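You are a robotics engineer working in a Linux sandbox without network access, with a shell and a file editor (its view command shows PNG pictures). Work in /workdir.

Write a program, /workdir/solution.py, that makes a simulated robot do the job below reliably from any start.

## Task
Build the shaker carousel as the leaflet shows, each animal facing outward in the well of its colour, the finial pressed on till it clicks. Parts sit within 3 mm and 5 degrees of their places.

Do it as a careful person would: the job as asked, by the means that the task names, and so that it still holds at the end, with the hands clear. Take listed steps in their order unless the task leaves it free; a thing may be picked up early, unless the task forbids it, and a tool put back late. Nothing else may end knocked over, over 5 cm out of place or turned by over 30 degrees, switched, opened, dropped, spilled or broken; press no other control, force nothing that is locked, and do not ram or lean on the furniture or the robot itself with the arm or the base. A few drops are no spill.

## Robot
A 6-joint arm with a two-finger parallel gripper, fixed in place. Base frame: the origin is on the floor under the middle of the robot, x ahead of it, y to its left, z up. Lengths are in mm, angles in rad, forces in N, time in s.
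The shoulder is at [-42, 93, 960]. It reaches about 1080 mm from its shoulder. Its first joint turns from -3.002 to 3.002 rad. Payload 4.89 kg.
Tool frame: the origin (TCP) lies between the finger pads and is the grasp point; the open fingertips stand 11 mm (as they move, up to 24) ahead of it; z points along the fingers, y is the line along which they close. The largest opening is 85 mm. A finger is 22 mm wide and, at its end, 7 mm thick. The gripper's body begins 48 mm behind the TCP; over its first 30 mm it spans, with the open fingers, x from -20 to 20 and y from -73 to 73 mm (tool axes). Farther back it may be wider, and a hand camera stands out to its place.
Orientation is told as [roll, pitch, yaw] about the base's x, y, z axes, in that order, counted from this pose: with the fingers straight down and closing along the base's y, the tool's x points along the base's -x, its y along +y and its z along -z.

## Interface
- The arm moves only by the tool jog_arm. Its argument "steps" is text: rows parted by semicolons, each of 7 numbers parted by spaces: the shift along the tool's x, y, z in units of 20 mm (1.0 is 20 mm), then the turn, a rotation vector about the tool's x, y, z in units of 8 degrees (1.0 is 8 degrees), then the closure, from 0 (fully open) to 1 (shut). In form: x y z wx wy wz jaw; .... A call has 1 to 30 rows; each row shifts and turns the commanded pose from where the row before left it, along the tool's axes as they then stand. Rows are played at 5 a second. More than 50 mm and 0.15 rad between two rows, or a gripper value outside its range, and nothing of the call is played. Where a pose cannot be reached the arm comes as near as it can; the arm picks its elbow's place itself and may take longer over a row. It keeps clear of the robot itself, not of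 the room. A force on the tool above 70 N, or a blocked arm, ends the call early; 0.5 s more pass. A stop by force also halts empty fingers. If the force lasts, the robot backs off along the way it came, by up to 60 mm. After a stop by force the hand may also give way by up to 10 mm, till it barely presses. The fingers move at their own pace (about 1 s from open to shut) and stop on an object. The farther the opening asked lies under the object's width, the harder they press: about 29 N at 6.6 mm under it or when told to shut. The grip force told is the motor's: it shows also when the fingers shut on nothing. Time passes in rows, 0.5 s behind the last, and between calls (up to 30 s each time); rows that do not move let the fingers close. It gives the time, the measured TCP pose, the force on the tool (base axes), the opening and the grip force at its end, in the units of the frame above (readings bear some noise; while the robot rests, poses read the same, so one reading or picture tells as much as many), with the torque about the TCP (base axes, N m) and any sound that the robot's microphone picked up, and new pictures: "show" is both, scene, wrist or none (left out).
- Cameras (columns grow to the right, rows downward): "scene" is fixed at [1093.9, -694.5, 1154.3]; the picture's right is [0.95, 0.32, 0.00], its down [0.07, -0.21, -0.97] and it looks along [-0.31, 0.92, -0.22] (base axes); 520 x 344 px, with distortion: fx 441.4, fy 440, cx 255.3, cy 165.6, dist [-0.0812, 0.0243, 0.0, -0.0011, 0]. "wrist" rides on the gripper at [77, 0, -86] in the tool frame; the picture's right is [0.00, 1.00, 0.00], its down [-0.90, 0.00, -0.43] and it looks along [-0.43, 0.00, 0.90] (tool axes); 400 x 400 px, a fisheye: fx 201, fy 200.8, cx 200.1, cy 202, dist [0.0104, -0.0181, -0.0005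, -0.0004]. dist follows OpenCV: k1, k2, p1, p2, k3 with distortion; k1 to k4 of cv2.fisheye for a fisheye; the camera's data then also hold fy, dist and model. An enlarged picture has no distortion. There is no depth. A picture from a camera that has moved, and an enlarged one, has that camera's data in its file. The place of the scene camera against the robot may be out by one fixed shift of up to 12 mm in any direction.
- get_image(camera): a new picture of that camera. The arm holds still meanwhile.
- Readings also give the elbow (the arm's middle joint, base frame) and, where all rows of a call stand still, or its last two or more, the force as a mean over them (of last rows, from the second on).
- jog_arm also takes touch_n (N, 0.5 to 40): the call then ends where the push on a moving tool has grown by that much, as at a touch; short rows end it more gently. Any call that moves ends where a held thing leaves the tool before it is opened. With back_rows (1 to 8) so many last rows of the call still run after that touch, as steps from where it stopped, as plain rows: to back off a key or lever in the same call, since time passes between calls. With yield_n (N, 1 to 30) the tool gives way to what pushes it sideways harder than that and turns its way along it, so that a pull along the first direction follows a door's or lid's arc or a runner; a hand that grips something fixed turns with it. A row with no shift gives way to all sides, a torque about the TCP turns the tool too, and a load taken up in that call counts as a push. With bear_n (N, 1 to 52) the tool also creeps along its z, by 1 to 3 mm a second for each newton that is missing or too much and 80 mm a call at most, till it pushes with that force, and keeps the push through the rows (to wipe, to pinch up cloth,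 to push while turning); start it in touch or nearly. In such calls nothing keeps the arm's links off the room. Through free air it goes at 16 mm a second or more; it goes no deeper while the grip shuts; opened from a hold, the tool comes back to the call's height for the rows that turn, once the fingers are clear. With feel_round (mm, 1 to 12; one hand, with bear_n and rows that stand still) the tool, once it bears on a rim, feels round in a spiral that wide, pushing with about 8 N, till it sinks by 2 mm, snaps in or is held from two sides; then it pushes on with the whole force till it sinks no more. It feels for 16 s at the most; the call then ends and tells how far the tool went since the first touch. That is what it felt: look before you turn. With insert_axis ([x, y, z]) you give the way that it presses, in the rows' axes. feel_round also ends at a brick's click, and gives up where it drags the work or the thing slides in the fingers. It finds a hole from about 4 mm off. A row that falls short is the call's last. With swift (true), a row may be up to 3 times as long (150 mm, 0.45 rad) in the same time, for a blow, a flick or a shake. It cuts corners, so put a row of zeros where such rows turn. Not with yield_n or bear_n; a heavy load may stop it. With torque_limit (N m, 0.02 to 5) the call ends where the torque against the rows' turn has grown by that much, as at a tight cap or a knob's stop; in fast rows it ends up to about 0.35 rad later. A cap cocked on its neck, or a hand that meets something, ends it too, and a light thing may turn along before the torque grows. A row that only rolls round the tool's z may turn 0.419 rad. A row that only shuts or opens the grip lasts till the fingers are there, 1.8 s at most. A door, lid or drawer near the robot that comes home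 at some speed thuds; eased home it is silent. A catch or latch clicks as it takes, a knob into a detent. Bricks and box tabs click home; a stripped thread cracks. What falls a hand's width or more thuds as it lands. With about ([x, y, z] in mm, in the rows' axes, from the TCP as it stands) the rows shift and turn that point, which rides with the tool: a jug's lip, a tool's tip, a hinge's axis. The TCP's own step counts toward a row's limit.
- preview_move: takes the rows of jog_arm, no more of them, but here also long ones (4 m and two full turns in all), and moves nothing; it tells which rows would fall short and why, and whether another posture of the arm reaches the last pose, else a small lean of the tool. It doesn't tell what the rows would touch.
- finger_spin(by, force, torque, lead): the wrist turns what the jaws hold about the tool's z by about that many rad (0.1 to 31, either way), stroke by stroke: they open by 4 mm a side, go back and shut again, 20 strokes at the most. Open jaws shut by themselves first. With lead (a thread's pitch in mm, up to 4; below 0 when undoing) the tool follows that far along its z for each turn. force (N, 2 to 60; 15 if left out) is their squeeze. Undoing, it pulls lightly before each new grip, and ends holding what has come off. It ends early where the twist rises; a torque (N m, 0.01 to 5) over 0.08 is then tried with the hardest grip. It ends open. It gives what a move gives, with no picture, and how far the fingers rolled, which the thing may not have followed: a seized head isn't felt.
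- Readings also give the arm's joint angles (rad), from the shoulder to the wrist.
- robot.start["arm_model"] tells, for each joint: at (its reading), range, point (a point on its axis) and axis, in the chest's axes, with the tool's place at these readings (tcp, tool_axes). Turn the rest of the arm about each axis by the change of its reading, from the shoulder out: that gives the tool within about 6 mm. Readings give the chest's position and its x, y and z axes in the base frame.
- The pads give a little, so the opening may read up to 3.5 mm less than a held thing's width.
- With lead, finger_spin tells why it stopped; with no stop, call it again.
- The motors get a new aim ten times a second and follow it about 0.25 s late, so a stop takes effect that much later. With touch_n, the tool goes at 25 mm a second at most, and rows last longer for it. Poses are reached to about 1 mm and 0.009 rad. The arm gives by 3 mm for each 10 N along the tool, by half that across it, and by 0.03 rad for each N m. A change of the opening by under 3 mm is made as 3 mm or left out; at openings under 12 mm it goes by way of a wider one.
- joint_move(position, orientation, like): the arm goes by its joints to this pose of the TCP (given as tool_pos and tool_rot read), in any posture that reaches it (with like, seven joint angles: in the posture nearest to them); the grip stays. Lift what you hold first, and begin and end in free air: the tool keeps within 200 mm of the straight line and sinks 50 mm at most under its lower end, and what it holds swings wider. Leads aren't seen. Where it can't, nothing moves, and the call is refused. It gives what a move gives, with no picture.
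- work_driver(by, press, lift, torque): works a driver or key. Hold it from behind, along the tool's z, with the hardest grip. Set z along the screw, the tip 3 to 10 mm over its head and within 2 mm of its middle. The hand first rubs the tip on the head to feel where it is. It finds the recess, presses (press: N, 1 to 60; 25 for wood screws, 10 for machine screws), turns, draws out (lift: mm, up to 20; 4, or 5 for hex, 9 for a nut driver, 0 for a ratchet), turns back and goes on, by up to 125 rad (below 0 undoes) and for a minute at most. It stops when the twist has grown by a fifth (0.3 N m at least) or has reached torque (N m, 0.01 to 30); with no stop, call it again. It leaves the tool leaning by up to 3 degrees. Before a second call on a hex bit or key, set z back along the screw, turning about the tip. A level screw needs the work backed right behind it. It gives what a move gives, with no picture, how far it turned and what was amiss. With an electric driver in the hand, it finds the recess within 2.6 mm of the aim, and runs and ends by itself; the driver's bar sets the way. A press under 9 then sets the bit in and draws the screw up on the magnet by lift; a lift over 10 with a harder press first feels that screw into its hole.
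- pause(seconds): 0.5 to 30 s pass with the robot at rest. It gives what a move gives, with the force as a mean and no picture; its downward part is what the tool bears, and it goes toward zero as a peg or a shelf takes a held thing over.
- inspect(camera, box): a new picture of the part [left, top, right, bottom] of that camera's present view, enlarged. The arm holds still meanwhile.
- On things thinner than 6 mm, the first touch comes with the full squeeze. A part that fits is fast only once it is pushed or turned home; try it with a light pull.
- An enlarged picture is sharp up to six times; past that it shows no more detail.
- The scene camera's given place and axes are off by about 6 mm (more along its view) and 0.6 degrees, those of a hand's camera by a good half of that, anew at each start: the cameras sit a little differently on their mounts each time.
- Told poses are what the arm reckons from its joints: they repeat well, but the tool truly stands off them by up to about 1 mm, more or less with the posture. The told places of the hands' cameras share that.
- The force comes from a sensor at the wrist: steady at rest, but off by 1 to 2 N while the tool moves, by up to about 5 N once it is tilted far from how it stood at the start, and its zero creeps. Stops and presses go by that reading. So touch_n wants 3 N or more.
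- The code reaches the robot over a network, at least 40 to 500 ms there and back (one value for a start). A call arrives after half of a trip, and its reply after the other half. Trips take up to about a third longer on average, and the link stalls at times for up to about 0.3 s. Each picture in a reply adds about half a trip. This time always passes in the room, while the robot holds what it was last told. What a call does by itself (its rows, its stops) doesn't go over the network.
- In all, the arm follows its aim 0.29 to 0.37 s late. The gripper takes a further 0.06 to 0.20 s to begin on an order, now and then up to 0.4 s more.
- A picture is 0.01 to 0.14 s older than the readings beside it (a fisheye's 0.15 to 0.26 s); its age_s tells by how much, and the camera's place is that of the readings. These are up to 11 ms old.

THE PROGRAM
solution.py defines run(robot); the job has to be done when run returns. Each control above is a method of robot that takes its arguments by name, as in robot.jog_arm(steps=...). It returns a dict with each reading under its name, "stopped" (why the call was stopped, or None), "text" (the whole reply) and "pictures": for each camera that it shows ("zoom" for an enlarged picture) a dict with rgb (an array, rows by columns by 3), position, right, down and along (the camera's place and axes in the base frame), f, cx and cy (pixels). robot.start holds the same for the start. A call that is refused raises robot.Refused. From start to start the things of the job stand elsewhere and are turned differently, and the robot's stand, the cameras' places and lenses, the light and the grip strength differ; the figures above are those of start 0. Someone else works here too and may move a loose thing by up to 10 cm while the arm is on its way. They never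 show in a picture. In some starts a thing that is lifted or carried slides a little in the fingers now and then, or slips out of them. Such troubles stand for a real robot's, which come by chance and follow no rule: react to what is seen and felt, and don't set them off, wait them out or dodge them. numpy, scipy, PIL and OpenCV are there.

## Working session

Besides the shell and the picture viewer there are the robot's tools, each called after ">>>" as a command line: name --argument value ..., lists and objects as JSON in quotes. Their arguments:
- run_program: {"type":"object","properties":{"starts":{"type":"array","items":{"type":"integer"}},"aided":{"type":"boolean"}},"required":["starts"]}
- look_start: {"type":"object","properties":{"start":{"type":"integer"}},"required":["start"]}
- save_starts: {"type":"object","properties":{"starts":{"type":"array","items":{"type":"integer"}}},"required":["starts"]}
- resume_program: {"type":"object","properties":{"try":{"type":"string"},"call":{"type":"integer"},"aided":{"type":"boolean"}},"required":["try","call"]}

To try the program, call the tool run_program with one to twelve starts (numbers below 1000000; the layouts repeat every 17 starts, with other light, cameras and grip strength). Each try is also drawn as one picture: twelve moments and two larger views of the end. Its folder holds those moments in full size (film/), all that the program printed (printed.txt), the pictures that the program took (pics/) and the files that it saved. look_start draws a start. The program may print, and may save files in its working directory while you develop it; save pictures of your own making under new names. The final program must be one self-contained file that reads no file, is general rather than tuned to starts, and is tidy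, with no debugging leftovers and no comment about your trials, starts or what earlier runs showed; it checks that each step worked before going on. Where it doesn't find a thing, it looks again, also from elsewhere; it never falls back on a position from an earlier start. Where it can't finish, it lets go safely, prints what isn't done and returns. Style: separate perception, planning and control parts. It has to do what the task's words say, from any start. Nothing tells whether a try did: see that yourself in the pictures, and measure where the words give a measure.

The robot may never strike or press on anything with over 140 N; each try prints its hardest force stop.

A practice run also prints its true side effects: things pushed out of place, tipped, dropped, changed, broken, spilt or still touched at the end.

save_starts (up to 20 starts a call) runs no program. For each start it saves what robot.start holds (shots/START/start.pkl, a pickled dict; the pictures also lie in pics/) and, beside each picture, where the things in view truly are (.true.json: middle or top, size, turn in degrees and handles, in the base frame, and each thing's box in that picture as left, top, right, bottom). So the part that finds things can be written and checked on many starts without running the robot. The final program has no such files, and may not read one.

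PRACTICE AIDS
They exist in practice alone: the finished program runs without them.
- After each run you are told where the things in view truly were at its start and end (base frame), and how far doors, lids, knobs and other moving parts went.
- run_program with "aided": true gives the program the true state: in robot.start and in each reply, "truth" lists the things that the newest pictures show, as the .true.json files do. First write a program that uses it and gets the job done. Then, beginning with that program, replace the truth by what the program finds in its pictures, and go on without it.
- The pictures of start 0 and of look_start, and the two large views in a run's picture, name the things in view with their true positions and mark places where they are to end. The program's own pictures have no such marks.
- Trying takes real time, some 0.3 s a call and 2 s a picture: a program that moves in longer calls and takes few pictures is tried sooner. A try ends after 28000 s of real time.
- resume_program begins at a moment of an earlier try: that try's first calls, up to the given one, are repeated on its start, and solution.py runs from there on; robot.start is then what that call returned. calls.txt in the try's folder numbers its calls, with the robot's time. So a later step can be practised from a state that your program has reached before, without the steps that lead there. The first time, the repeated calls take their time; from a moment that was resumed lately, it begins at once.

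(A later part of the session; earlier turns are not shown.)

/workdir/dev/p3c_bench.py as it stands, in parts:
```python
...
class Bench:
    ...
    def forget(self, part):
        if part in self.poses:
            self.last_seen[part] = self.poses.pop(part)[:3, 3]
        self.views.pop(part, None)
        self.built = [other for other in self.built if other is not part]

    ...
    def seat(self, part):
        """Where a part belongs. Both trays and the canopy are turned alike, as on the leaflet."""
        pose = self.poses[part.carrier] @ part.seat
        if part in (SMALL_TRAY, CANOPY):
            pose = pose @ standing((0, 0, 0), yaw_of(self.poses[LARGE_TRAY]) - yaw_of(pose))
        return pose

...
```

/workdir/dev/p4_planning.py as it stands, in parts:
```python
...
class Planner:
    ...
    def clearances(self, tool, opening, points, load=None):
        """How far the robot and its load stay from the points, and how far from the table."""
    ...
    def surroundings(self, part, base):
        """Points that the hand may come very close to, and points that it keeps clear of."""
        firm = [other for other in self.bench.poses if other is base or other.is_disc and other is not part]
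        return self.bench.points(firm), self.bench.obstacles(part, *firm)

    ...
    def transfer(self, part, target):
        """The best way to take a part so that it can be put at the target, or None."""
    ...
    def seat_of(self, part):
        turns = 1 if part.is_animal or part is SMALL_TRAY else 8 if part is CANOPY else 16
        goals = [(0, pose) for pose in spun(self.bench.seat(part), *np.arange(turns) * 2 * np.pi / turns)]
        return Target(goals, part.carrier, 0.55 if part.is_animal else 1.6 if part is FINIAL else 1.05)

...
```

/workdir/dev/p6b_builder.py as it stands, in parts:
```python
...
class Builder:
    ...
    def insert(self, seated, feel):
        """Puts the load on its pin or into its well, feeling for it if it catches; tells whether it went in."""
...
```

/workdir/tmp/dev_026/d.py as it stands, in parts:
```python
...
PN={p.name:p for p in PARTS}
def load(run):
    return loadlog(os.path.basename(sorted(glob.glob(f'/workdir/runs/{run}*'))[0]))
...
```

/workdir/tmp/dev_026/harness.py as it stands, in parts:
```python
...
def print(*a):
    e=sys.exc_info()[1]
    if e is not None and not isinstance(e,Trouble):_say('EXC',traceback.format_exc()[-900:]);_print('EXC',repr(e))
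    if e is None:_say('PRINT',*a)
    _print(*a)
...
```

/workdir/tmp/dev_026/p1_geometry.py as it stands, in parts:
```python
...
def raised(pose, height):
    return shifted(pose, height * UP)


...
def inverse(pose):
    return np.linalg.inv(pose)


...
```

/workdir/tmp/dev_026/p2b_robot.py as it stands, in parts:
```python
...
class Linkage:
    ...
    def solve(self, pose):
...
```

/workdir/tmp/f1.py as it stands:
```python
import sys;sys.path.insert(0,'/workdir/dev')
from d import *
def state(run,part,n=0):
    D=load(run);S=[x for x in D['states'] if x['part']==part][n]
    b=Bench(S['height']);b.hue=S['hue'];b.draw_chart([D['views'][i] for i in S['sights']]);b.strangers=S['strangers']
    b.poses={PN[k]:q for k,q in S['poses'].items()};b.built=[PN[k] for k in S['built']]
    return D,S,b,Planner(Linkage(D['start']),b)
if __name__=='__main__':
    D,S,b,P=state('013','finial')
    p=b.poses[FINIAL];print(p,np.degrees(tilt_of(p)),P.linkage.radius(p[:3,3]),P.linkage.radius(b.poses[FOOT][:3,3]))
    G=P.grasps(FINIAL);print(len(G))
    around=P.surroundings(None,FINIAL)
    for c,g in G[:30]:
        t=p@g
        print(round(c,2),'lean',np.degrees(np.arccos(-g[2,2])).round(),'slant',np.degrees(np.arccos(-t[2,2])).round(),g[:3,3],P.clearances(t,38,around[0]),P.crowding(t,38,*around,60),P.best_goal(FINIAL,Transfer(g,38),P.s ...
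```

>>> run_program --starts '[202,206,213,214,215,216,217,218,219,220,221,222]' --aided true

```text
start 202: the program ran to its end; ended at 1248 s after 617 calls; force stops 0; side effects: none; picture: runs/027_start202/film.png
truly, at the start (base frame, mm): carousel foot middle [540.0, 640.0, 778.0], turned -40.0 degrees; brass bearing middle [352.0, 608.0, 745.0], turned -172.0 degrees; large tray middle [365.0, 904.0, 754.0], turned -122.0 degrees; hen shaker middle [758.0, 180.0, 771.0], turned -139.0 degrees; pig shaker middle [541.0, 422.0, 761.0], turned 153.0 degrees; fox shaker middle [839.0, 277.0, 778.0], turned 36.0 degrees; rabbit shaker middle [686.0, 447.0, 776.0], turned 100.0 degrees; bear shaker middle [942.0, 303.0, 775.0], turned 136.0 degrees; owl shaker middle [725.0, 253.0, 774.0], turned -61.0 degrees; cat shaker middle [635.0, 265.0, 778.0], turned -138.0 degrees; thick column middle [321.0, 685.0, 796.0], turned 55.0 degrees; small tray middle [781.0, 612.0, 754.0], turned -45.0 degrees; hen shaker middle [669.0, 329.0, 771.0], turned 44.0 degrees; owl shaker middle [629.0, 408.0, 774.0], turned -37.0 degrees; dog shaker middle [582.0, 483.0, 778.0], turned -41.0 degrees; bear shaker middle [694.0, 737.0, 775.0], turned 8.0 degrees
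truly, at the end (base frame, mm): carousel foot middle [539.0, 639.0, 778.0], turned -40.0 degrees; large tray middle [539.0, 639.0, 784.0], turned -134.0 degrees; hen shaker middle [478.0, 698.0, 807.0], turned -133.0 degrees; pig shaker middle [454.0, 628.0, 797.0], turned -82.0 degrees; fox shaker middle [495.0, 566.0, 814.0], turned -31.0 degrees; rabbit shaker middle [567.0, 560.0, 812.0], turned 19.0 degrees; bear shaker middle [620.0, 612.0, 811.0], turned 72.0 degrees; owl shaker middle [611.0, 686.0, 810.0], turned 123.0 degrees; cat shaker middle [548.0, 724.0, 814.0], turned 173.0 degrees; thick column middle [539.0, 639.0, 854.0], turned 33.0 degrees; small tray middle [539.0, 639.0, 878.0], turned -135.0 degrees; hen shaker middle [502.0, 677.0, 901.0], turned -135.0 degrees; owl shaker middle [501.0, 600.0, 904.0], turned -45.0 degrees; dog shaker middle [576.0, 602.0, 908.0], turned 45.0 degrees; bear shaker middle [577.0, 677.0, 905.0], turned 135.0 degrees; thin column middle [539.0, 639.0, 946.0], turned -68.0 degrees
Setback: the green owl is no longer where it was.
Setback: the black cat has slid down in the fingers.
Setting it down as it is: the black cat has slid down in the fingers.
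Setback: the thin column has slipped out of the fingers.
The carousel is built and the finial has clicked.

start 206: the program ran to its end; ended at 862 s after 449 calls; force stops 0; side effects: none; picture: runs/027_start206/film.png
truly, at the start (base frame, mm): carousel foot middle [505.0, 554.0, 778.0], turned -51.0 degrees; brass bearing middle [303.0, 664.0, 745.0], turned 160.0 degrees; large tray middle [394.0, 806.0, 754.0], turned -46.0 degrees; hen shaker middle [542.0, 273.0, 771.0], turned -128.0 degrees; pig shaker middle [636.0, 273.0, 761.0], turned -9.0 degrees; fox shaker middle [750.0, 374.0, 778.0], turned 51.0 degrees; rabbit shaker middle [611.0, 353.0, 776.0], turned 132.0 degrees; bear shaker middle [648.0, 467.0, 775.0], turned 68.0 degrees; owl shaker middle [421.0, 432.0, 774.0], turned -158.0 degrees; cat shaker middle [764.0, 159.0, 778.0], turned -134.0 degrees; thick column middle [278.0, 578.0, 796.0], turned -89.0 degrees; small tray middle [781.0, 541.0, 754.0], turned -45.0 degrees; hen shaker middle [886.0, 163.0, 771.0], turned 94.0 degrees; owl shaker middle [712.0, 304.0, 774.0], turned 100.0 degrees; dog shaker middle [821.0, 267.0, 778.0], turned -37.0 degrees; bear shaker middle [721.0, 431.0, 775.0], turned 54.0 degrees
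truly, at the end (base frame, mm): carousel foot middle [505.0, 554.0, 778.0], turned -51.0 degrees; large tray middle [505.0, 554.0, 784.0], turned -70.0 degrees; hen shaker middle [426.0, 525.0, 807.0], turned -70.0 degrees; pig shaker middle [478.0, 474.0, 797.0], turned -19.0 degrees; fox shaker middle [551.0, 483.0, 814.0], turned 32.0 degrees; rabbit shaker middle [588.0, 546.0, 812.0], turned 85.0 degrees; bear shaker middle [565.0, 614.0, 811.0], turned 136.0 degrees; owl shaker middle [496.0, 639.0, 810.0], turned -173.0 degrees; cat shaker middle [433.0, 598.0, 814.0], turned -123.0 degrees; thick column middle [505.0, 554.0, 854.0], turned -115.0 degrees; small tray middle [505.0, 554.0, 878.0], turned -70.0 degrees; hen shaker middle [456.0, 536.0, 901.0], turned -71.0 degrees; owl shaker middle [523.0, 505.0, 904.0], turned 20.0 degrees; dog shaker middle [554.0, 572.0, 908.0], turned 110.0 degrees; bear shaker middle [488.0, 604.0, 905.0], turned -160.0 degrees; thin column middle [505.0, 555.0, 946.0], turned -94.0 degrees
The carousel is built and the finial has clicked.

start 213: the program ran to its end; ended at 1067 s after 490 calls; force stops 0; side effects: none; picture: runs/027_start213/film.png
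truly, at the start (base frame, mm): carousel foot middle [580.0, 460.0, 778.0], turned -41.0 degrees; brass bearing middle [375.0, 505.0, 745.0], turned -80.0 degrees; large tray middle [521.0, 750.0, 754.0], turned -134.0 degrees; hen shaker middle [695.0, 668.0, 771.0], turned -55.0 degrees; pig shaker middle [764.0, 356.0, 761.0], turned -8.0 degrees; fox shaker middle [726.0, 85.0, 778.0], turned -108.0 degrees; rabbit shaker middle [912.0, 279.0, 776.0], turned -127.0 degrees; bear shaker middle [1031.0, 168.0, 775.0], turned 72.0 degrees; owl shaker middle [852.0, 20.0, 774.0], turned -157.0 degrees; cat shaker middle [826.0, 275.0, 778.0], turned 172.0 degrees; thick column middle [258.0, 691.0, 796.0], turned -72.0 degrees; small tray middle [862.0, 493.0, 754.0], turned -41.0 degrees; hen shaker middle [698.0, 193.0, 771.0], turned 158.0 degrees; owl shaker middle [931.0, 191.0, 774.0], turned 173.0 degrees; dog shaker middle [791.0, 209.0, 778.0], turned 93.0 degrees; bear shaker middle [654.0, 273.0, 775.0], turned -18.0 degrees
truly, at the end (base frame, mm): carousel foot middle [580.0, 460.0, 778.0], turned -41.0 degrees; large tray middle [580.0, 460.0, 784.0], turned -157.0 degrees; pig shaker middle [498.0, 482.0, 797.0], turned -106.0 degrees; fox shaker middle [510.0, 410.0, 814.0], turned -54.0 degrees; rabbit shaker middle [576.0, 375.0, 812.0], turned -4.0 degrees; bear shaker middle [644.0, 404.0, 811.0], turned 48.0 degrees; owl shaker middle [664.0, 475.0, 810.0], turned 100.0 degrees; cat shaker middle [620.0, 533.0, 814.0], turned 151.0 degrees; thick column middle [579.0, 460.0, 854.0], turned -94.0 degrees; small tray middle [579.0, 460.0, 878.0], turned -157.0 degrees; hen shaker middle [559.0, 509.0, 901.0], turned -156.0 degrees; owl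 shaker middle [530.0, 439.0, 904.0], turned -67.0 degrees; dog shaker middle [600.0, 413.0, 908.0], turned 21.0 degrees; bear shaker middle [629.0, 481.0, 905.0], turned 113.0 degrees; thin column middle [579.0, 460.0, 946.0], turned -61.0 degrees; striped roof middle [579.0, 460.0, 973.0], turned 158.0 degrees
Setback: the teal bear cannot be put there as it is held.
The carousel is built and the finial has clicked.

start 214: the program ran to its end; ended at 987 s after 489 calls; force stops 0; side effects: none; picture: runs/027_start214/film.png
truly, at the start (base frame, mm): carousel foot middle [551.0, 538.0, 778.0], turned 138.0 degrees; brass bearing middle [198.0, 857.0, 745.0], turned 85.0 degrees; large tray middle [461.0, 782.0, 754.0], turned -42.0 degrees; hen shaker middle [847.0, 193.0, 771.0], turned 135.0 degrees; pig shaker middle [828.0, 270.0, 761.0], turned -47.0 degrees; fox shaker middle [796.0, 162.0, 778.0], turned 136.0 degrees; rabbit shaker middle [825.0, 378.0, 776.0], turned 165.0 degrees; bear shaker middle [759.0, 258.0, 775.0], turned 135.0 degrees; owl shaker middle [640.0, 307.0, 774.0], turned -133.0 degrees; cat shaker middle [806.0, 657.0, 778.0], turned -5.0 degrees; thick column middle [250.0, 770.0, 796.0], turned 91.0 degrees; small tray middle [883.0, 532.0, 754.0], turned -37.0 degrees; hen shaker middle [694.0, 386.0, 771.0], turned -63.0 degrees; owl shaker middle [735.0, 709.0, 774.0], turned -47.0 degrees; dog shaker middle [727.0, 191.0, 778.0], turned 135.0 degrees; bear shaker middle [723.0, 597.0, 775.0], turned 146.0 degrees
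truly, at the end (base frame, mm): carousel foot middle [551.0, 538.0, 778.0], turned 138.0 degrees; large tray middle [551.0, 538.0, 784.0], turned -69.0 degrees; hen shaker middle [472.0, 507.0, 807.0], turned -69.0 degrees; pig shaker middle [525.0, 456.0, 797.0], turned -17.0 degrees; fox shaker middle [598.0, 468.0, 814.0], turned 35.0 degrees; bear shaker middle [609.0, 600.0, 811.0], turned 137.0 degrees; owl shaker middle [538.0, 623.0, 810.0], turned -172.0 degrees; cat shaker middle [479.0, 581.0, 814.0], turned -116.0 degrees; thick column middle [551.0, 538.0, 854.0], turned 67.0 degrees; small tray middle [551.0, 538.0, 878.0], turned -69.0 degrees; hen shaker middle [502.0, 519.0, 901.0], turned -69.0 degrees; owl shaker middle [571.0, 488.0, 904.0], turned 21.0 degrees; dog shaker middle [600.0, 557.0, 908.0], turned 111.0 degrees; bear shaker middle [532.0, 588.0, 905.0], turned -158.0 degrees; thin column middle [551.0, 538.0, 946.0], turned -56.0 degrees; striped roof middle [551.0, 538.0, 973.0], turned 157.0 degrees
The carousel is built and the finial has clicked.

start 215: the program ran to its end; ended at 1134 s after 521 calls; force stops 0; side effects: none; picture: runs/027_start215/film.png
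truly, at the start (base frame, mm): carousel foot middle [479.0, 612.0, 778.0], turned -48.0 degrees; brass bearing middle [284.0, 731.0, 745.0], turned 154.0 degrees; large tray middle [377.0, 933.0, 754.0], turned 112.0 degrees; hen shaker middle [571.0, 410.0, 771.0], turned -48.0 degrees; pig shaker middle [512.0, 338.0, 761.0], turned 123.0 degrees; fox shaker middle [407.0, 458.0, 778.0], turned -66.0 degrees; rabbit shaker middle [767.0, 183.0, 776.0], turned -29.0 degrees; bear shaker middle [779.0, 270.0, 775.0], turned -27.0 degrees; owl shaker middle [655.0, 300.0, 774.0], turned -99.0 degrees; cat shaker middle [558.0, 284.0, 778.0], turned 15.0 degrees; thick column middle [346.0, 521.0, 796.0], turned -4.0 degrees; small tray middle [751.0, 532.0, 754.0], turned -59.0 degrees; hen shaker middle [668.0, 181.0, 771.0], turned -130.0 degrees; owl shaker middle [888.0, 303.0, 774.0], turned 115.0 degrees; dog shaker middle [606.0, 357.0, 778.0], turned 139.0 degrees; bear shaker middle [444.0, 383.0, 775.0], turned 35.0 degrees
truly, at the end (base frame, mm): carousel foot middle [479.0, 612.0, 778.0], turned -48.0 degrees; large tray middle [479.0, 611.0, 784.0], turned 91.0 degrees; hen shaker middle [564.0, 613.0, 807.0], turned 93.0 degrees; pig shaker middle [531.0, 678.0, 797.0], turned 142.0 degrees; fox shaker middle [459.0, 694.0, 814.0], turned -166.0 degrees; rabbit shaker middle [402.0, 647.0, 812.0], turned -115.0 degrees; bear shaker middle [403.0, 574.0, 811.0], turned -64.0 degrees; owl shaker middle [461.0, 528.0, 810.0], turned -12.0 degrees; cat shaker middle [532.0, 546.0, 814.0], turned 39.0 degrees; thick column middle [479.0, 612.0, 854.0], turned -2.0 degrees; small tray middle [479.0, 612.0, 878.0], turned 91.0 degrees; hen shaker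 middle [531.0, 613.0, 901.0], turned 91.0 degrees; owl shaker middle [478.0, 666.0, 904.0], turned -179.0 degrees; dog shaker middle [427.0, 611.0, 908.0], turned -88.0 degrees; bear shaker middle [480.0, 559.0, 905.0], turned 1.0 degrees; thin column middle [479.0, 612.0, 946.0], turned -58.0 degrees
Setback: the fingers did not close on the green owl.
Setback: the pink pig cannot be put there as it is held.
The carousel is built and the finial has clicked.

start 216: the program ran to its end; ended at 945 s after 475 calls; force stops 0; side effects: none; picture: runs/027_start216/film.png
truly, at the start (base frame, mm): carousel foot middle [540.0, 601.0, 778.0], turned -31.0 degrees; brass bearing middle [288.0, 807.0, 745.0], turned -163.0 degrees; large tray middle [461.0, 907.0, 754.0], turned -44.0 degrees; hen shaker middle [715.0, 213.0, 771.0], turned -66.0 degrees; pig shaker middle [627.0, 444.0, 761.0], turned 167.0 degrees; fox shaker middle [767.0, 351.0, 778.0], turned -45.0 degrees; rabbit shaker middle [758.0, 272.0, 776.0], turned 110.0 degrees; bear shaker middle [842.0, 324.0, 775.0], turned 152.0 degrees; owl shaker middle [635.0, 306.0, 774.0], turned -82.0 degrees; cat shaker middle [667.0, 374.0, 778.0], turned -87.0 degrees; thick column middle [658.0, 708.0, 796.0], turned 35.0 degrees; small tray middle [832.0, 558.0, 754.0], turned -49.0 degrees; hen shaker middle [823.0, 209.0, 771.0], turned -8.0 degrees; owl shaker middle [924.0, 229.0, 774.0], turned -25.0 degrees; dog shaker middle [450.0, 465.0, 778.0], turned 88.0 degrees; bear shaker middle [732.0, 472.0, 775.0], turned 2.0 degrees
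truly, at the end (base frame, mm): carousel foot middle [540.0, 601.0, 778.0], turned -31.0 degrees; large tray middle [540.0, 601.0, 784.0], turned -67.0 degrees; hen shaker middle [462.0, 567.0, 807.0], turned -67.0 degrees; pig shaker middle [518.0, 519.0, 797.0], turned -15.0 degrees; fox shaker middle [589.0, 532.0, 814.0], turned 37.0 degrees; rabbit shaker middle [624.0, 597.0, 812.0], turned 86.0 degrees; bear shaker middle [596.0, 665.0, 811.0], turned 138.0 degrees; owl shaker middle [525.0, 685.0, 810.0], turned -170.0 degrees; cat shaker middle [466.0, 641.0, 814.0], turned -119.0 degrees; thick column middle [540.0, 602.0, 854.0], turned 35.0 degrees; small tray middle [540.0, 602.0, 878.0], turned -67.0 degrees; hen shaker middle [491.0, 581.0, 901.0], turned -68.0 degrees; owl shaker middle [561.0, 552.0, 904.0], turned 23.0 degrees; dog shaker middle [588.0, 622.0, 908.0], turned 113.0 degrees; bear shaker middle [519.0, 651.0, 905.0], turned -158.0 degrees; thin column middle [540.0, 602.0, 946.0], turned -104.0 degrees
Setback: the fingers did not close on the green owl.
The carousel is built and the finial has clicked.

start 217: the program ran to its end; ended at 1000 s after 471 calls; force stops 0; side effects: none; picture: runs/027_start217/film.png
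truly, at the start (base frame, mm): carousel foot middle [747.0, 197.0, 778.0], turned 175.0 degrees; brass bearing middle [698.0, 674.0, 745.0], turned 10.0 degrees; large tray middle [815.0, 453.0, 754.0], turned -90.0 degrees; hen shaker middle [919.0, 246.0, 771.0], turned -133.0 degrees; pig shaker middle [687.0, -195.0, 761.0], turned 41.0 degrees; fox shaker middle [572.0, -147.0, 778.0], turned -169.0 degrees; rabbit shaker middle [738.0, 26.0, 776.0], turned -152.0 degrees; bear shaker middle [563.0, -42.0, 775.0], turned -129.0 degrees; owl shaker middle [903.0, -138.0, 774.0], turned 154.0 degrees; cat shaker middle [657.0, -325.0, 778.0], turned 13.0 degrees; thick column middle [563.0, 187.0, 796.0], turned 10.0 degrees; small tray middle [890.0, -8.0, 754.0], turned -92.0 degrees; hen shaker middle [804.0, -131.0, 771.0], turned 107.0 degrees; owl shaker middle [607.0, 45.0, 774.0], turned -80.0 degrees; dog shaker middle [558.0, -320.0, 778.0], turned -66.0 degrees; bear shaker middle [680.0, -90.0, 775.0], turned -159.0 degrees
truly, at the end (base frame, mm): carousel foot middle [747.0, 198.0, 778.0], turned 175.0 degrees; large tray middle [747.0, 198.0, 784.0], turned -111.0 degrees; hen shaker middle [669.0, 229.0, 807.0], turned -111.0 degrees; pig shaker middle [674.0, 154.0, 797.0], turned -60.0 degrees; fox shaker middle [735.0, 114.0, 814.0], turned -8.0 degrees; rabbit shaker middle [805.0, 136.0, 812.0], turned 43.0 degrees; bear shaker middle [832.0, 204.0, 811.0], turned 95.0 degrees; owl shaker middle [796.0, 268.0, 810.0], turned 146.0 degrees; cat shaker middle [722.0, 278.0, 814.0], turned -163.0 degrees; thick column middle [747.0, 198.0, 854.0], turned 11.0 degrees; small tray middle [747.0, 198.0, 878.0], turned -111.0 degrees; hen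 shaker middle [697.0, 217.0, 901.0], turned -111.0 degrees; owl shaker middle [727.0, 147.0, 904.0], turned -22.0 degrees; dog shaker middle [795.0, 179.0, 908.0], turned 68.0 degrees; bear shaker middle [766.0, 248.0, 905.0], turned 159.0 degrees; thin column middle [747.0, 198.0, 946.0], turned -89.0 degrees
The carousel is built and the finial has clicked.

start 218: the program ran to its end; ended at 965 s after 454 calls; force stops 0; side effects: none; picture: runs/027_start218/film.png
truly, at the start (base frame, mm): carousel foot middle [471.0, 492.0, 778.0], turned 97.0 degrees; brass bearing middle [98.0, 796.0, 745.0], turned 24.0 degrees; large tray middle [291.0, 892.0, 754.0], turned -44.0 degrees; hen shaker middle [672.0, 610.0, 771.0], turned -108.0 degrees; pig shaker middle [873.0, 271.0, 761.0], turned 141.0 degrees; fox shaker middle [759.0, 188.0, 778.0], turned -93.0 degrees; rabbit shaker middle [555.0, 245.0, 776.0], turned 161.0 degrees; bear shaker middle [860.0, 150.0, 775.0], turned -21.0 degrees; owl shaker middle [714.0, 330.0, 774.0], turned 94.0 degrees; cat shaker middle [798.0, 116.0, 778.0], turned -117.0 degrees; thick column middle [295.0, 651.0, 796.0], turned 46.0 degrees; small tray middle [785.0, 452.0, 754.0], turned -50.0 degrees; hen shaker middle [580.0, 353.0, 771.0], turned -137.0 degrees; owl shaker middle [643.0, 401.0, 774.0], turned 90.0 degrees; dog shaker middle [644.0, 274.0, 778.0], turned 94.0 degrees; bear shaker middle [697.0, 235.0, 775.0], turned 28.0 degrees
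truly, at the end (base frame, mm): carousel foot middle [471.0, 492.0, 778.0], turned 97.0 degrees; large tray middle [471.0, 492.0, 784.0], turned -70.0 degrees; hen shaker middle [392.0, 464.0, 807.0], turned -71.0 degrees; pig shaker middle [444.0, 411.0, 797.0], turned -18.0 degrees; fox shaker middle [518.0, 421.0, 814.0], turned 33.0 degrees; rabbit shaker middle [555.0, 483.0, 812.0], turned 84.0 degrees; bear shaker middle [531.0, 553.0, 811.0], turned 136.0 degrees; owl shaker middle [462.0, 576.0, 810.0], turned -173.0 degrees; cat shaker middle [400.0, 536.0, 814.0], turned -121.0 degrees; thick column middle [471.0, 492.0, 854.0], turned 20.0 degrees; small tray middle [472.0, 492.0, 878.0], turned -70.0 degrees; hen shaker middle [423.0, 473.0, 901.0], turned -70.0 degrees; owl shaker middle [491.0, 441.0, 904.0], turned 20.0 degrees; dog shaker middle [521.0, 510.0, 908.0], turned 110.0 degrees; bear shaker middle [453.0, 541.0, 905.0], turned -160.0 degrees; thin column middle [471.0, 492.0, 946.0], turned -67.0 degrees
The carousel is built and the finial has clicked.

start 219: the program ran to its end; ended at 1036 s after 521 calls; force stops 0; side effects: none; picture: runs/027_start219/film.png
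truly, at the start (base frame, mm): carousel foot middle [540.0, 639.0, 778.0], turned -40.0 degrees; brass bearing middle [352.0, 608.0, 745.0], turned -172.0 degrees; large tray middle [366.0, 904.0, 754.0], turned -122.0 degrees; hen shaker middle [759.0, 180.0, 771.0], turned -139.0 degrees; pig shaker middle [541.0, 422.0, 761.0], turned 153.0 degrees; fox shaker middle [840.0, 277.0, 778.0], turned 36.0 degrees; rabbit shaker middle [686.0, 447.0, 776.0], turned 100.0 degrees; bear shaker middle [942.0, 303.0, 775.0], turned 136.0 degrees; owl shaker middle [725.0, 253.0, 774.0], turned -61.0 degrees; cat shaker middle [635.0, 264.0, 778.0], turned -138.0 degrees; thick column middle [321.0, 685.0, 796.0], turned 55.0 degrees; small tray middle [781.0, 612.0, 754.0], turned -45.0 degrees; hen shaker middle [669.0, 329.0, 771.0], turned 44.0 degrees; owl shaker middle [629.0, 407.0, 774.0], turned -37.0 degrees; dog shaker middle [582.0, 482.0, 778.0], turned -41.0 degrees; bear shaker middle [694.0, 737.0, 775.0], turned 8.0 degrees
truly, at the end (base frame, mm): carousel foot middle [539.0, 638.0, 778.0], turned -40.0 degrees; large tray middle [539.0, 639.0, 784.0], turned -136.0 degrees; hen shaker middle [481.0, 699.0, 807.0], turned -136.0 degrees; pig shaker middle [454.0, 631.0, 797.0], turned -84.0 degrees; fox shaker middle [493.0, 567.0, 814.0], turned -33.0 degrees; rabbit shaker middle [566.0, 559.0, 812.0], turned 19.0 degrees; bear shaker middle [618.0, 609.0, 811.0], turned 71.0 degrees; owl shaker middle [613.0, 683.0, 810.0], turned 122.0 degrees; cat shaker middle [551.0, 723.0, 814.0], turned 172.0 degrees; thick column middle [539.0, 638.0, 854.0], turned 32.0 degrees; small tray middle [539.0, 638.0, 878.0], turned -136.0 degrees; hen shaker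 middle [502.0, 676.0, 901.0], turned -136.0 degrees; owl shaker middle [501.0, 601.0, 904.0], turned -46.0 degrees; dog shaker middle [575.0, 600.0, 908.0], turned 44.0 degrees; bear shaker middle [578.0, 676.0, 905.0], turned 133.0 degrees; thin column middle [539.0, 639.0, 946.0], turned -59.0 degrees
Setback: the fingers did not close on the large tray.
The carousel is built and the finial has clicked.

start 220: the program ran to its end; ended at 942 s after 478 calls; force stops 0; side effects: none; picture: runs/027_start220/film.png
truly, at the start (base frame, mm): carousel foot middle [566.0, 404.0, 778.0], turned -48.0 degrees; brass bearing middle [434.0, 486.0, 745.0], turned -97.0 degrees; large tray middle [511.0, 684.0, 754.0], turned -41.0 degrees; hen shaker middle [443.0, 317.0, 771.0], turned 180.0 degrees; pig shaker middle [896.0, 19.0, 761.0], turned 162.0 degrees; fox shaker middle [812.0, 87.0, 778.0], turned 50.0 degrees; rabbit shaker middle [755.0, 227.0, 776.0], turned -25.0 degrees; bear shaker middle [867.0, 124.0, 775.0], turned 47.0 degrees; owl shaker middle [692.0, 583.0, 774.0], turned -180.0 degrees; cat shaker middle [650.0, 169.0, 778.0], turned 169.0 degrees; thick column middle [356.0, 432.0, 796.0], turned 115.0 degrees; small tray middle [845.0, 383.0, 754.0], turned -40.0 degrees; hen shaker middle [754.0, 36.0, 771.0], turned 37.0 degrees; owl shaker middle [584.0, 219.0, 774.0], turned 107.0 degrees; dog shaker middle [689.0, 314.0, 778.0], turned 142.0 degrees; bear shaker middle [752.0, 142.0, 775.0], turned -36.0 degrees
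truly, at the end (base frame, mm): carousel foot middle [566.0, 404.0, 778.0], turned -48.0 degrees; large tray middle [566.0, 404.0, 784.0], turned -65.0 degrees; hen shaker middle [489.0, 368.0, 807.0], turned -65.0 degrees; pig shaker middle [546.0, 321.0, 797.0], turned -14.0 degrees; fox shaker middle [618.0, 337.0, 814.0], turned 38.0 degrees; rabbit shaker middle [651.0, 403.0, 812.0], turned 88.0 degrees; bear shaker middle [621.0, 469.0, 811.0], turned 140.0 degrees; owl shaker middle [549.0, 488.0, 810.0], turned -168.0 degrees; cat shaker middle [491.0, 442.0, 814.0], turned -117.0 degrees; thick column middle [566.0, 403.0, 854.0], turned 94.0 degrees; small tray middle [567.0, 404.0, 878.0], turned -65.0 degrees; hen shaker middle [519.0, 382.0, 901.0], turned -66.0 degrees; owl shaker middle [589.0, 356.0, 904.0], turned 25.0 degrees; dog shaker middle [615.0, 425.0, 908.0], turned 114.0 degrees; bear shaker middle [546.0, 452.0, 905.0], turned -156.0 degrees; thin column middle [567.0, 404.0, 946.0], turned -59.0 degrees
Setback: the fingers did not close on the purple owl.
The carousel is built and the finial has clicked.

start 221: the program ran to its end; ended at 959 s after 441 calls; force stops 0; side effects: none; picture: runs/027_start221/film.png
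truly, at the start (base frame, mm): carousel foot middle [564.0, 636.0, 778.0], turned 134.0 degrees; brass bearing middle [353.0, 660.0, 745.0], turned -72.0 degrees; large tray middle [435.0, 831.0, 754.0], turned -45.0 degrees; hen shaker middle [651.0, 393.0, 771.0], turned -58.0 degrees; pig shaker middle [783.0, 450.0, 761.0], turned 55.0 degrees; fox shaker middle [769.0, 320.0, 778.0], turned 100.0 degrees; rabbit shaker middle [835.0, 206.0, 776.0], turned -57.0 degrees; bear shaker middle [650.0, 300.0, 775.0], turned 111.0 degrees; owl shaker middle [821.0, 366.0, 774.0], turned 113.0 degrees; cat shaker middle [485.0, 450.0, 778.0], turned -21.0 degrees; thick column middle [161.0, 805.0, 796.0], turned -113.0 degrees; small tray middle [842.0, 612.0, 754.0], turned -40.0 degrees; hen shaker middle [878.0, 411.0, 771.0], turned 88.0 degrees; owl shaker middle [746.0, 185.0, 774.0], turned 101.0 degrees; dog shaker middle [718.0, 280.0, 778.0], turned -52.0 degrees; bear shaker middle [823.0, 117.0, 775.0], turned 165.0 degrees
truly, at the end (base frame, mm): carousel foot middle [563.0, 636.0, 778.0], turned 134.0 degrees; large tray middle [563.0, 636.0, 784.0], turned -69.0 degrees; hen shaker middle [484.0, 604.0, 807.0], turned -69.0 degrees; pig shaker middle [537.0, 554.0, 797.0], turned -18.0 degrees; fox shaker middle [610.0, 566.0, 814.0], turned 34.0 degrees; bear shaker middle [621.0, 697.0, 811.0], turned 136.0 degrees; owl shaker middle [552.0, 719.0, 810.0], turned -171.0 degrees; cat shaker middle [490.0, 678.0, 814.0], turned -120.0 degrees; thick column middle [563.0, 636.0, 854.0], turned -136.0 degrees; small tray middle [563.0, 636.0, 878.0], turned -69.0 degrees; hen shaker middle [514.0, 617.0, 901.0], turned -68.0 degrees; owl shaker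 middle [582.0, 586.0, 904.0], turned 22.0 degrees; dog shaker middle [612.0, 655.0, 908.0], turned 111.0 degrees; bear shaker middle [543.0, 686.0, 905.0], turned -159.0 degrees; thin column middle [563.0, 636.0, 946.0], turned -75.0 degrees; striped roof middle [563.0, 636.0, 973.0], turned -114.0 degrees
The carousel is built and the finial has clicked.

start 222: the program ran to its end; ended at 918 s after 458 calls; force stops 0; side effects: none; picture: runs/027_start222/film.png
truly, at the start (base frame, mm): carousel foot middle [570.0, 594.0, 778.0], turned -45.0 degrees; brass bearing middle [489.0, 466.0, 745.0], turned -50.0 degrees; large tray middle [408.0, 884.0, 754.0], turned 97.0 degrees; hen shaker middle [853.0, 309.0, 771.0], turned -98.0 degrees; pig shaker middle [712.0, 421.0, 761.0], turned 59.0 degrees; fox shaker middle [895.0, 181.0, 778.0], turned -163.0 degrees; rabbit shaker middle [683.0, 320.0, 776.0], turned 95.0 degrees; bear shaker middle [740.0, 242.0, 775.0], turned -116.0 degrees; owl shaker middle [651.0, 484.0, 774.0], turned 134.0 degrees; cat shaker middle [604.0, 361.0, 778.0], turned 63.0 degrees; thick column middle [340.0, 652.0, 796.0], turned -92.0 degrees; small tray middle [831.0, 571.0, 754.0], turned -52.0 degrees; hen shaker middle [831.0, 211.0, 771.0], turned 18.0 degrees; owl shaker middle [802.0, 417.0, 774.0], turned 138.0 degrees; dog shaker middle [643.0, 259.0, 778.0], turned 96.0 degrees; bear shaker middle [756.0, 338.0, 775.0], turned 124.0 degrees
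truly, at the end (base frame, mm): carousel foot middle [570.0, 594.0, 778.0], turned -45.0 degrees; large tray middle [570.0, 595.0, 784.0], turned 67.0 degrees; hen shaker middle [648.0, 562.0, 807.0], turned 67.0 degrees; pig shaker middle [645.0, 635.0, 797.0], turned 119.0 degrees; fox shaker middle [584.0, 678.0, 814.0], turned 170.0 degrees; rabbit shaker middle [514.0, 658.0, 812.0], turned -138.0 degrees; bear shaker middle [485.0, 590.0, 811.0], turned -87.0 degrees; owl shaker middle [520.0, 525.0, 810.0], turned -35.0 degrees; cat shaker middle [593.0, 514.0, 814.0], turned 16.0 degrees; thick column middle [570.0, 594.0, 854.0], turned -114.0 degrees; small tray middle [569.0, 594.0, 878.0], turned 68.0 degrees; hen shaker middle [619.0, 574.0, 901.0], turned 67.0 degrees; owl shaker middle [591.0, 644.0, 904.0], turned 157.0 degrees; dog shaker middle [521.0, 614.0, 908.0], turned -113.0 degrees; bear shaker middle [549.0, 545.0, 905.0], turned -22.0 degrees; thin column middle [570.0, 594.0, 946.0], turned -46.0 degrees
The carousel is built and the finial has clicked.
```

```bash
cd /workdir; cp -r dev tmp/dev_027; for r in 027_start215 027_start216 027_start219 027_start220 026_start207; do echo "== $r"; grep -B7 -A3 "TROUBLE.*did not close" runs/$r/log.txt | grep -v "track_load" | cut -c1-200| sed 's/ \+/ /g'; done; for r in 027_start213 027_start215; do echo "== $r"; grep -B14 -A1 "TROUBLE.*cannot be put" runs/$r/log.txt | grep -v " refine track_load" | cut -c1-200| sed 's/ \+/ /g'; done
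```

```text
== 027_start215
[151 p52 28s] jog_arm 16 [655.2, 299.6, 876.4] F [-0.6, 0.3, 0.8] w 51.4 
[152 p53 28s] picture confirm:green owl
[152 p53 28s] track confirm green owl sup 0.55 at [655. 299.6 739.6] d [-0.1 -0.1 -0.2] rot [-0. 0. -0.3]
[152 p53 28s] refine confirm green owl sup 0.55 at [655.3 299.6 739.4] d [ 0.3 -0. -0.2] rot [-0. -0. 0.3]
[153 p53 29s] jog_arm 2 [655.5, 299.7, 845.7] F [-0.5, 0.0, 0.3] w 51.4 
[154 p53 29s] jog_arm 14 touch_n=6 [654.9, 300.1, 778.1] F [-0.5, 0.1, 0.4] w 51.4 
[155 p53 29s] jog_arm 2 [655.0, 299.9, 778.1] F [-0.7, -0.2, 0.3] w 0.0 
[155 p53 29s] TROUBLE the fingers did not close on the green owl
[156 p53 29s] jog_arm 2 [655.0, 299.9, 778.1] F [-0.5, 0.0, 0.3] w 39.9 
[157 p53 29s] jog_arm 7 [654.8, 299.5, 887.7] F [-0.5, 0.1, -0.2] w 39.9 
[158 p53 29s] jog_arm 18 [456.2, 718.8, 1080.2] F [-0.5, 0.4, 0.0] w 39.9 
== 027_start216
[157 p53 24s] jog_arm 13 [634.8, 305.4, 878.5] F [0.7, -0.9, 0.5] w 53.2 
[158 p54 24s] picture confirm:green owl
[158 p54 24s] track confirm green owl sup 0.56 at [635.3 305.6 741.4] d [ 0. 0.1 -0.1] rot [0. 0. 0.5]
[158 p54 24s] refine confirm green owl sup 0.56 at [635.5 305.7 741.2] d [ 0.2 0. -0.2] rot [ 0. 0. -0.4]
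[159 p54 24s] jog_arm 2 [635.4, 306.4, 847.2] F [0.3, -0.5, 0.0] w 53.2 
[160 p54 24s] jog_arm 14 touch_n=6 [635.7, 306.4, 779.7] F [0.4, -0.3, 0.7] w 53.2 
[161 p54 24s] jog_arm 2 [635.7, 306.4, 779.7] F [0.2, -0.4, 0.6] w 0.0 
[161 p54 24s] TROUBLE the fingers did not close on the green owl
[162 p54 24s] jog_arm 2 [635.7, 306.5, 779.7] F [0.1, -0.4, 0.7] w 40.0 
[163 p54 24s] jog_arm 7 [635.1, 306.2, 888.6] F [0.6, -1.1, 0.1] w 40.0 
[164 p54 24s] jog_arm 16 [538.5, 666.1, 1081.4] F [0.4, -0.6, -0.2] w 40.0 
== 027_start219
[100 p40 16s] jog_arm 14 [365.2, 902.3, 879.6] F [0.5, 0.6, 1.3] w 48.0 
[101 p41 16s] picture confirm:large tray
[101 p41 17s] track confirm large tray sup 0.65 at [365.2 903.6 740.7] d [-0.6 -0.3 -0.2] rot [ 0. 0. -0.]
[101 p41 17s] refine confirm large tray sup 0.64 at [365.4 903.7 740.8] d [0.3 0.1 0.1] rot [-0. 0. 0.]
[102 p41 17s] jog_arm 4 [364.5, 902.0, 808.1] F [0.4, 0.4, 0.8] w 48.0 
[103 p41 17s] jog_arm 6 touch_n=6 [364.6, 902.1, 779.6] F [0.7, 0.5, 0.9] w 48.0 
[104 p41 17s] jog_arm 2 [364.6, 902.1, 779.8] F [0.6, 0.0, 0.7] w 0.0 
[104 p41 17s] TROUBLE the fingers did not close on the large tray
[105 p41 17s] jog_arm 2 [364.6, 902.1, 779.7] F [0.7, 0.6, 0.6] w 40.0 
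[106 p41 17s] jog_arm 7 [364.5, 902.0, 890.9] F [0.7, 0.6, 0.3] w 40.0 
[107 p41 17s] jog_arm 18 [636.1, 582.5, 1080.1] F [0.5, 0.4, 0.7] w 40.0 
== 027_start220
[317 p90 65s] jog_arm 13 [582.9, 218.4, 875.9] F [0.2, -0.1, 0.8] w 52.0 
[318 p91 65s] picture confirm:purple owl
[318 p91 65s] track confirm purple owl sup 0.57 at [584.2 218.6 739.7] d [ 0.6 0. -0.2] rot [-0. -0. 0.4]
[318 p91 65s] refine confirm purple owl sup 0.53 at [583.9 218.7 739.6] d [-0.2 0.1 -0.1] rot [ 0. -0. -0.3]
[319 p91 66s] jog_arm 2 [584.1, 218.7, 846.1] F [-0.5, -0.4, 0.7] w 52.0 
[320 p91 66s] jog_arm 14 touch_n=6 [583.7, 219.1, 778.6] F [-0.1, -0.2, 1.1] w 52.0 
[321 p91 66s] jog_arm 2 [583.7, 219.1, 778.6] F [0.0, 0.2, 1.0] w 0.0 
[321 p91 66s] TROUBLE the fingers did not close on the purple owl
[322 p91 66s] jog_arm 2 [583.7, 219.1, 778.6] F [-0.1, 0.1, 0.9] w 40.0 
[323 p91 66s] jog_arm 7 [583.6, 219.0, 887.8] F [-0.9, 0.1, -0.1] w 40.0 
[324 p91 66s] jog_arm 16 [644.8, 574.3, 1080.7] F [-0.1, -0.2, 0.0] w 40.0 
== 026_start207
[283 p83 57s] jog_arm 21 [629.3, 159.2, 875.7] F [-0.5, 0.8, 0.5] w 51.3 
[284 p84 57s] picture confirm:yellow hen
[284 p84 57s] track confirm yellow hen sup 0.47 at [627.3 159.1 740.3] d [-0.2 0.8 0.1] rot [-0. -0. -0.3]
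[284 p84 57s] refine confirm yellow hen sup 0.46 at [627.4 158.8 740.4] d [ 0.1 -0.3 0.1] rot [-0. -0. 0.1]
[285 p84 58s] jog_arm 2 [627.3, 158.6, 844.0] F [-0.5, 0.7, 0.6] w 51.3 
[286 p84 58s] jog_arm 14 touch_n=6 [627.1, 158.7, 775.4] F [-0.2, 0.7, 0.3] w 51.3 
[287 p84 58s] jog_arm 2 [627.1, 158.7, 775.4] F [-0.2, 0.8, 0.1] w 0.0 
[287 p84 58s] TROUBLE the fingers did not close on the yellow hen
[288 p84 58s] jog_arm 2 [627.1, 158.7, 775.4] F [-0.4, 0.6, 0.2] w 40.0 
[289 p84 58s] jog_arm 8 [627.2, 158.5, 887.3] F [-0.4, 1.0, -0.2] w 40.0 
[290 p84 58s] jog_arm 18 [611.6, 606.2, 1078.3] F [-0.1, 0.2, -0.1] w 40.0 
== 027_start213
[336 p96 61s] jog_arm 14 [654.5, 272.6, 875.8] F [0.4, -0.5, -0.7] w 52.1 
[337 p97 61s] picture confirm:teal bear
[337 p97 61s] track confirm teal bear sup 0.54 at [653.9 272.8 739.4] d [-0.1 0.2 -0.1] rot [ 0. 0. -0.5]
[337 p97 61s] refine confirm teal bear sup 0.49 at [654. 272.8 739.3] d [ 0.1 -0.1 -0. ] rot [0. 0. 0.2]
[338 p97 62s] jog_arm 2 [654.1, 272.6, 846.6] F [0.9, -0.7, 0.2] w 52.1 
[339 p97 62s] jog_arm 14 touch_n=6 [653.7, 272.4, 781.0] F [0.6, 0.1, -0.6] w 52.1 
[340 p97 62s] jog_arm 2 [653.7, 272.6, 781.3] F [0.5, -0.3, 0.4] w 32.5 
[341 p97 62s] jog_arm 5 [653.5, 272.8, 811.0] F [0.3, -0.6, -1.8] w 32.5 
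[342 p98 62s] picture measure_load:teal bear
[342 p98 62s] track track_load teal bear sup 0.48 at [653.6 273.3 769.6] d [-0.2 0.4 0.5] rot [ 0.1 0.4 -0.2]
[342 p98 62s] TROUBLE the teal bear cannot be put there as it is held
[343 p98 62s] jog_arm 7 [648.8, 250.7, 820.7] F [0.4, -0.2, -0.8] w 32.5 
== 027_start215
[202 p69 37s] jog_arm 2 [511.5, 337.6, 780.2] F [-0.6, 0.0, 1.4] w 24.8 
[203 p69 37s] jog_arm 5 [511.2, 337.5, 810.1] F [-0.5, 0.3, -0.8] w 24.8 
[204 p70 37s] picture measure_load:pink pig
[204 p70 37s] track track_load pink pig sup 0.24 at [512.2 338.1 769.6] d [ 1.4 0.5 -0.2] rot [-2.3 0.6 -7.9]
[204 p70 38s] search measure_load sup 0.43 at [512. 338.3 770.3] d [1.3 0.6 0.5] rot [0.6 2.8 3.6]
[204 p70 38s] track track_load pink pig sup 0.43 at [512.1 338.3 770.5] d [ 0.1 -0. 0.2] rot [ 0. 0.1 -0. ]
[204 p70 38s] TROUBLE the pink pig cannot be put there as it is held
[205 p70 38s] jog_arm 22 [790.5, 131.9, 820.3] F [-0.9, 0.0, -0.4] w 24.8 
```

```bash
cd /workdir; for x in "027_start215 green owl" "027_start216 green owl" "027_start219 large tray" "027_start220 purple owl"; do set -- $x; grep "track confirm $2 $3" runs/$1/log.txt | cut -c1-100; done; cat > tmp/h14.py <<'E'
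import sys;sys.path.insert(0,'/workdir/tmp')
from f1 import *
for run,name,pic in (('027_start213','teal bear',98),('027_start215','pink pig',70)):
    D,S,b,P=state(run,name,0);part=PN[name];T=P.transfer(part,P.seat_of(part));print(T.grasp,T.opening)
    v=D['views'][pic];ld=v.e['after']['load'][1];b.forget(part)
    for g in (T.grasp,inverse(ld)):
        t=b.seat(part)@g;ar=P.surroundings(part,part.carrier);po=P.linkage.solve(t)
        print(round(po.room,2),round(P.linkage.solve(raised(t,35)).room,2),round(po.roll,2),[np.round(P.clearances(raised(t,s),T.opening,ar[0]),1) for s in(0,10,22,40)],[round(P.clearances(raised(t,s),T.opening,ar[1])[0],1) for s in(0,20,45)])
E
python3 tmp/h14.py
```

```text
[152 p53   28s]    track confirm green owl sup 0.55 at [655.  299.6 739.6] d [-0.1 -0.1 -0.2] rot [-
[182 p65   33s]    track confirm green owl sup 0.55 at [715.  226.3 739.6] d [ 0.5 -0.1 -0.2] rot [-
[158 p54   24s]    track confirm green owl sup 0.56 at [635.3 305.6 741.4] d [ 0.   0.1 -0.1] rot [0
[188 p66   29s]    track confirm green owl sup 0.59 at [599.  344.5 741.4] d [ 0.2 -0.2 -0.2] rot [ 
[101 p41   17s]    track confirm large tray sup 0.65 at [365.2 903.6 740.7] d [-0.6 -0.3 -0.2] rot [
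[134 p54   22s]    track confirm large tray sup 0.64 at [415.8 822.8 740.8] d [ 0.2 -0.6  0. ] rot [
[318 p91   65s]    track confirm purple owl sup 0.57 at [584.2 218.6 739.7] d [ 0.6  0.  -0.2] rot [
[350 p104   72s]    track confirm purple owl sup 0.54 at [670.9 185.4 739.8] d [ 0.  -0.  -0.2] rot 
[[ 0.99 -0.13  0.    0.  ]
 [-0.13 -0.99  0.    0.  ]
 [ 0.    0.   -1.   41.33]
 [ 0.    0.    0.    1.  ]] 52
3.19 3.19 -2.89 [array([ 15.6, 151.4]), array([ 25.6, 161.4]), array([ 30. , 173.4]), array([ 30. , 191.4])] [np.float64(12.1), np.float64(19.2), np.float64(24.2)]
3.0 3.0 -2.9 [array([ 15.6, 151.4]), array([ 25.6, 161.4]), array([ 30. , 173.4]), array([ 30. , 191.4])] [np.float64(12.6), np.float64(19.7), np.float64(24.9)]
[[ 0.87 -0.5   0.    0.  ]
 [-0.5  -0.87  0.    0.  ]
 [ 0.    0.   -1.   40.  ]
 [ 0.    0.    0.    1.  ]] 47
6.46 6.46 -2.73 [array([13.3, 55.2]), array([23.3, 65.2]), array([30. , 77.2]), array([30. , 95.2])] [np.float64(11.2), np.float64(21.6), np.float64(30.0)]
0.68 0.68 -3.02 [array([12.5, 54.3]), array([22.5, 64.3]), array([30. , 76.3]), array([30. , 94.3])] [np.float64(10.8), np.float64(20.2), np.float64(30.0)]
```

```bash
cd /workdir; python3 - <<'E'
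import pickle
D=pickle.load(open('runs/027_start214/log.pkl','rb'))
T=[e['truth'] for e in D['log'] if e['truth']];print(len(T),len(D['log']));print(str(T[-1])[:1500])
E
grep "CHECK black cat" runs/026_start212/log.txt runs/027_start214/log.txt runs/026_start207/log.txt| cut -c1-140; ls runs/027_start214
```

```text
136 136
[{'name': 'carousel foot', 'centre': [551.0, 538.0, 778.0], 'size': [190.0, 190.0, 76.0], 'yaw': 138.0, 'tilt': 0, 'foot_top_z': [740.0, 816.0]}, {'name': 'brass bearing', 'centre': [551.0, 539.0, 765.0], 'size': [42.0, 42.0, 10.0], 'yaw': 43.0, 'tilt': 0, 'foot_top_z': [760.0, 770.0]}, {'name': 'large tray', 'centre': [551.0, 538.0, 784.0], 'size': [226.0, 226.0, 28.0], 'yaw': -69.0, 'tilt': 0, 'foot_top_z': [770.0, 798.0]}, {'name': 'hen shaker', 'centre': [472.0, 507.0, 807.0], 'size': [37.0, 40.0, 62.0], 'yaw': -69.0, 'tilt': 0, 'foot_top_z': [776.0, 838.0]}, {'name': 'pig shaker', 'centre': [525.0, 456.0, 797.0], 'size': [37.0, 41.0, 42.0], 'yaw': -17.0, 'tilt': 0, 'foot_top_z': [776.0, 818.0]}, {'name': 'fox shaker', 'centre': [598.0, 468.0, 814.0], 'size': [37.0, 37.0, 77.0], 'yaw': 35.0, 'tilt': 0, 'foot_top_z': [776.0, 853.0]}, {'name': 'rabbit shaker', 'centre': [635.0, 531.0, 812.0], 'size': [37.0, 39.0, 71.0], 'yaw': 85.0, 'tilt': 0, 'foot_top_z': [776.0, 847.0]}, {'name': 'bear shaker', 'centre': [609.0, 600.0, 811.0], 'size': [37.0, 37.0, 70.0], 'yaw': 137.0, 'tilt': 0, 'foot_top_z': [776.0, 846.0]}, {'name': 'owl shaker', 'centre': [538.0, 623.0, 810.0], 'size': [37.0, 37.0, 68.0], 'yaw': -172.0, 'tilt': 0, 'foot_top_z': [776.0, 844.0]}, {'name': 'cat shaker', 'centre': [479.0, 581.0, 814.0], 'size': [37.0, 37.0, 77.0], 'yaw': -116.0, 'tilt': 0, 'foot_top_z': [776.0, 853.0]}, {'name': 'thick column', 'centre': [551.0, 538.0, 854.0], 'size':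 [30.0, 30.0, 112.0],
runs/026_start212/log.txt:[446 p161   86s]   CHECK black cat True [-1.5  1.2  0.2] [ 0.1 -1.9]
runs/026_start212/log.txt:[645 p212  121s]   CHECK black cat True [-0.6  0.6 -0.1] [ 0.1 -4.3]
runs/026_start212/log.txt:[726 p243  144s]   CHECK black cat True [-0.4  0.6  0.1] [ 0.1 -4.5]
runs/027_start214/log.txt:[246 p74   39s]   CHECK black cat True [-0.7 -0.5 -0.3] [0.2 3.2]
runs/027_start214/log.txt:[475 p130   90s]   CHECK black cat True [-0.4 -0.7 -0.2] [0.1 3.6]
runs/026_start207/log.txt:[222 p70   50s]   CHECK black cat True [-0.1  0.2  0.3] [ 0.2 -1.3]
runs/026_start207/log.txt:[467 p134   87s]   CHECK black cat True [-0.4  0.5  0.1] [ 0.2 -1.4]
calls.txt
film
film.png
log.pkl
log.txt
pics
printed.txt
solution.py
```

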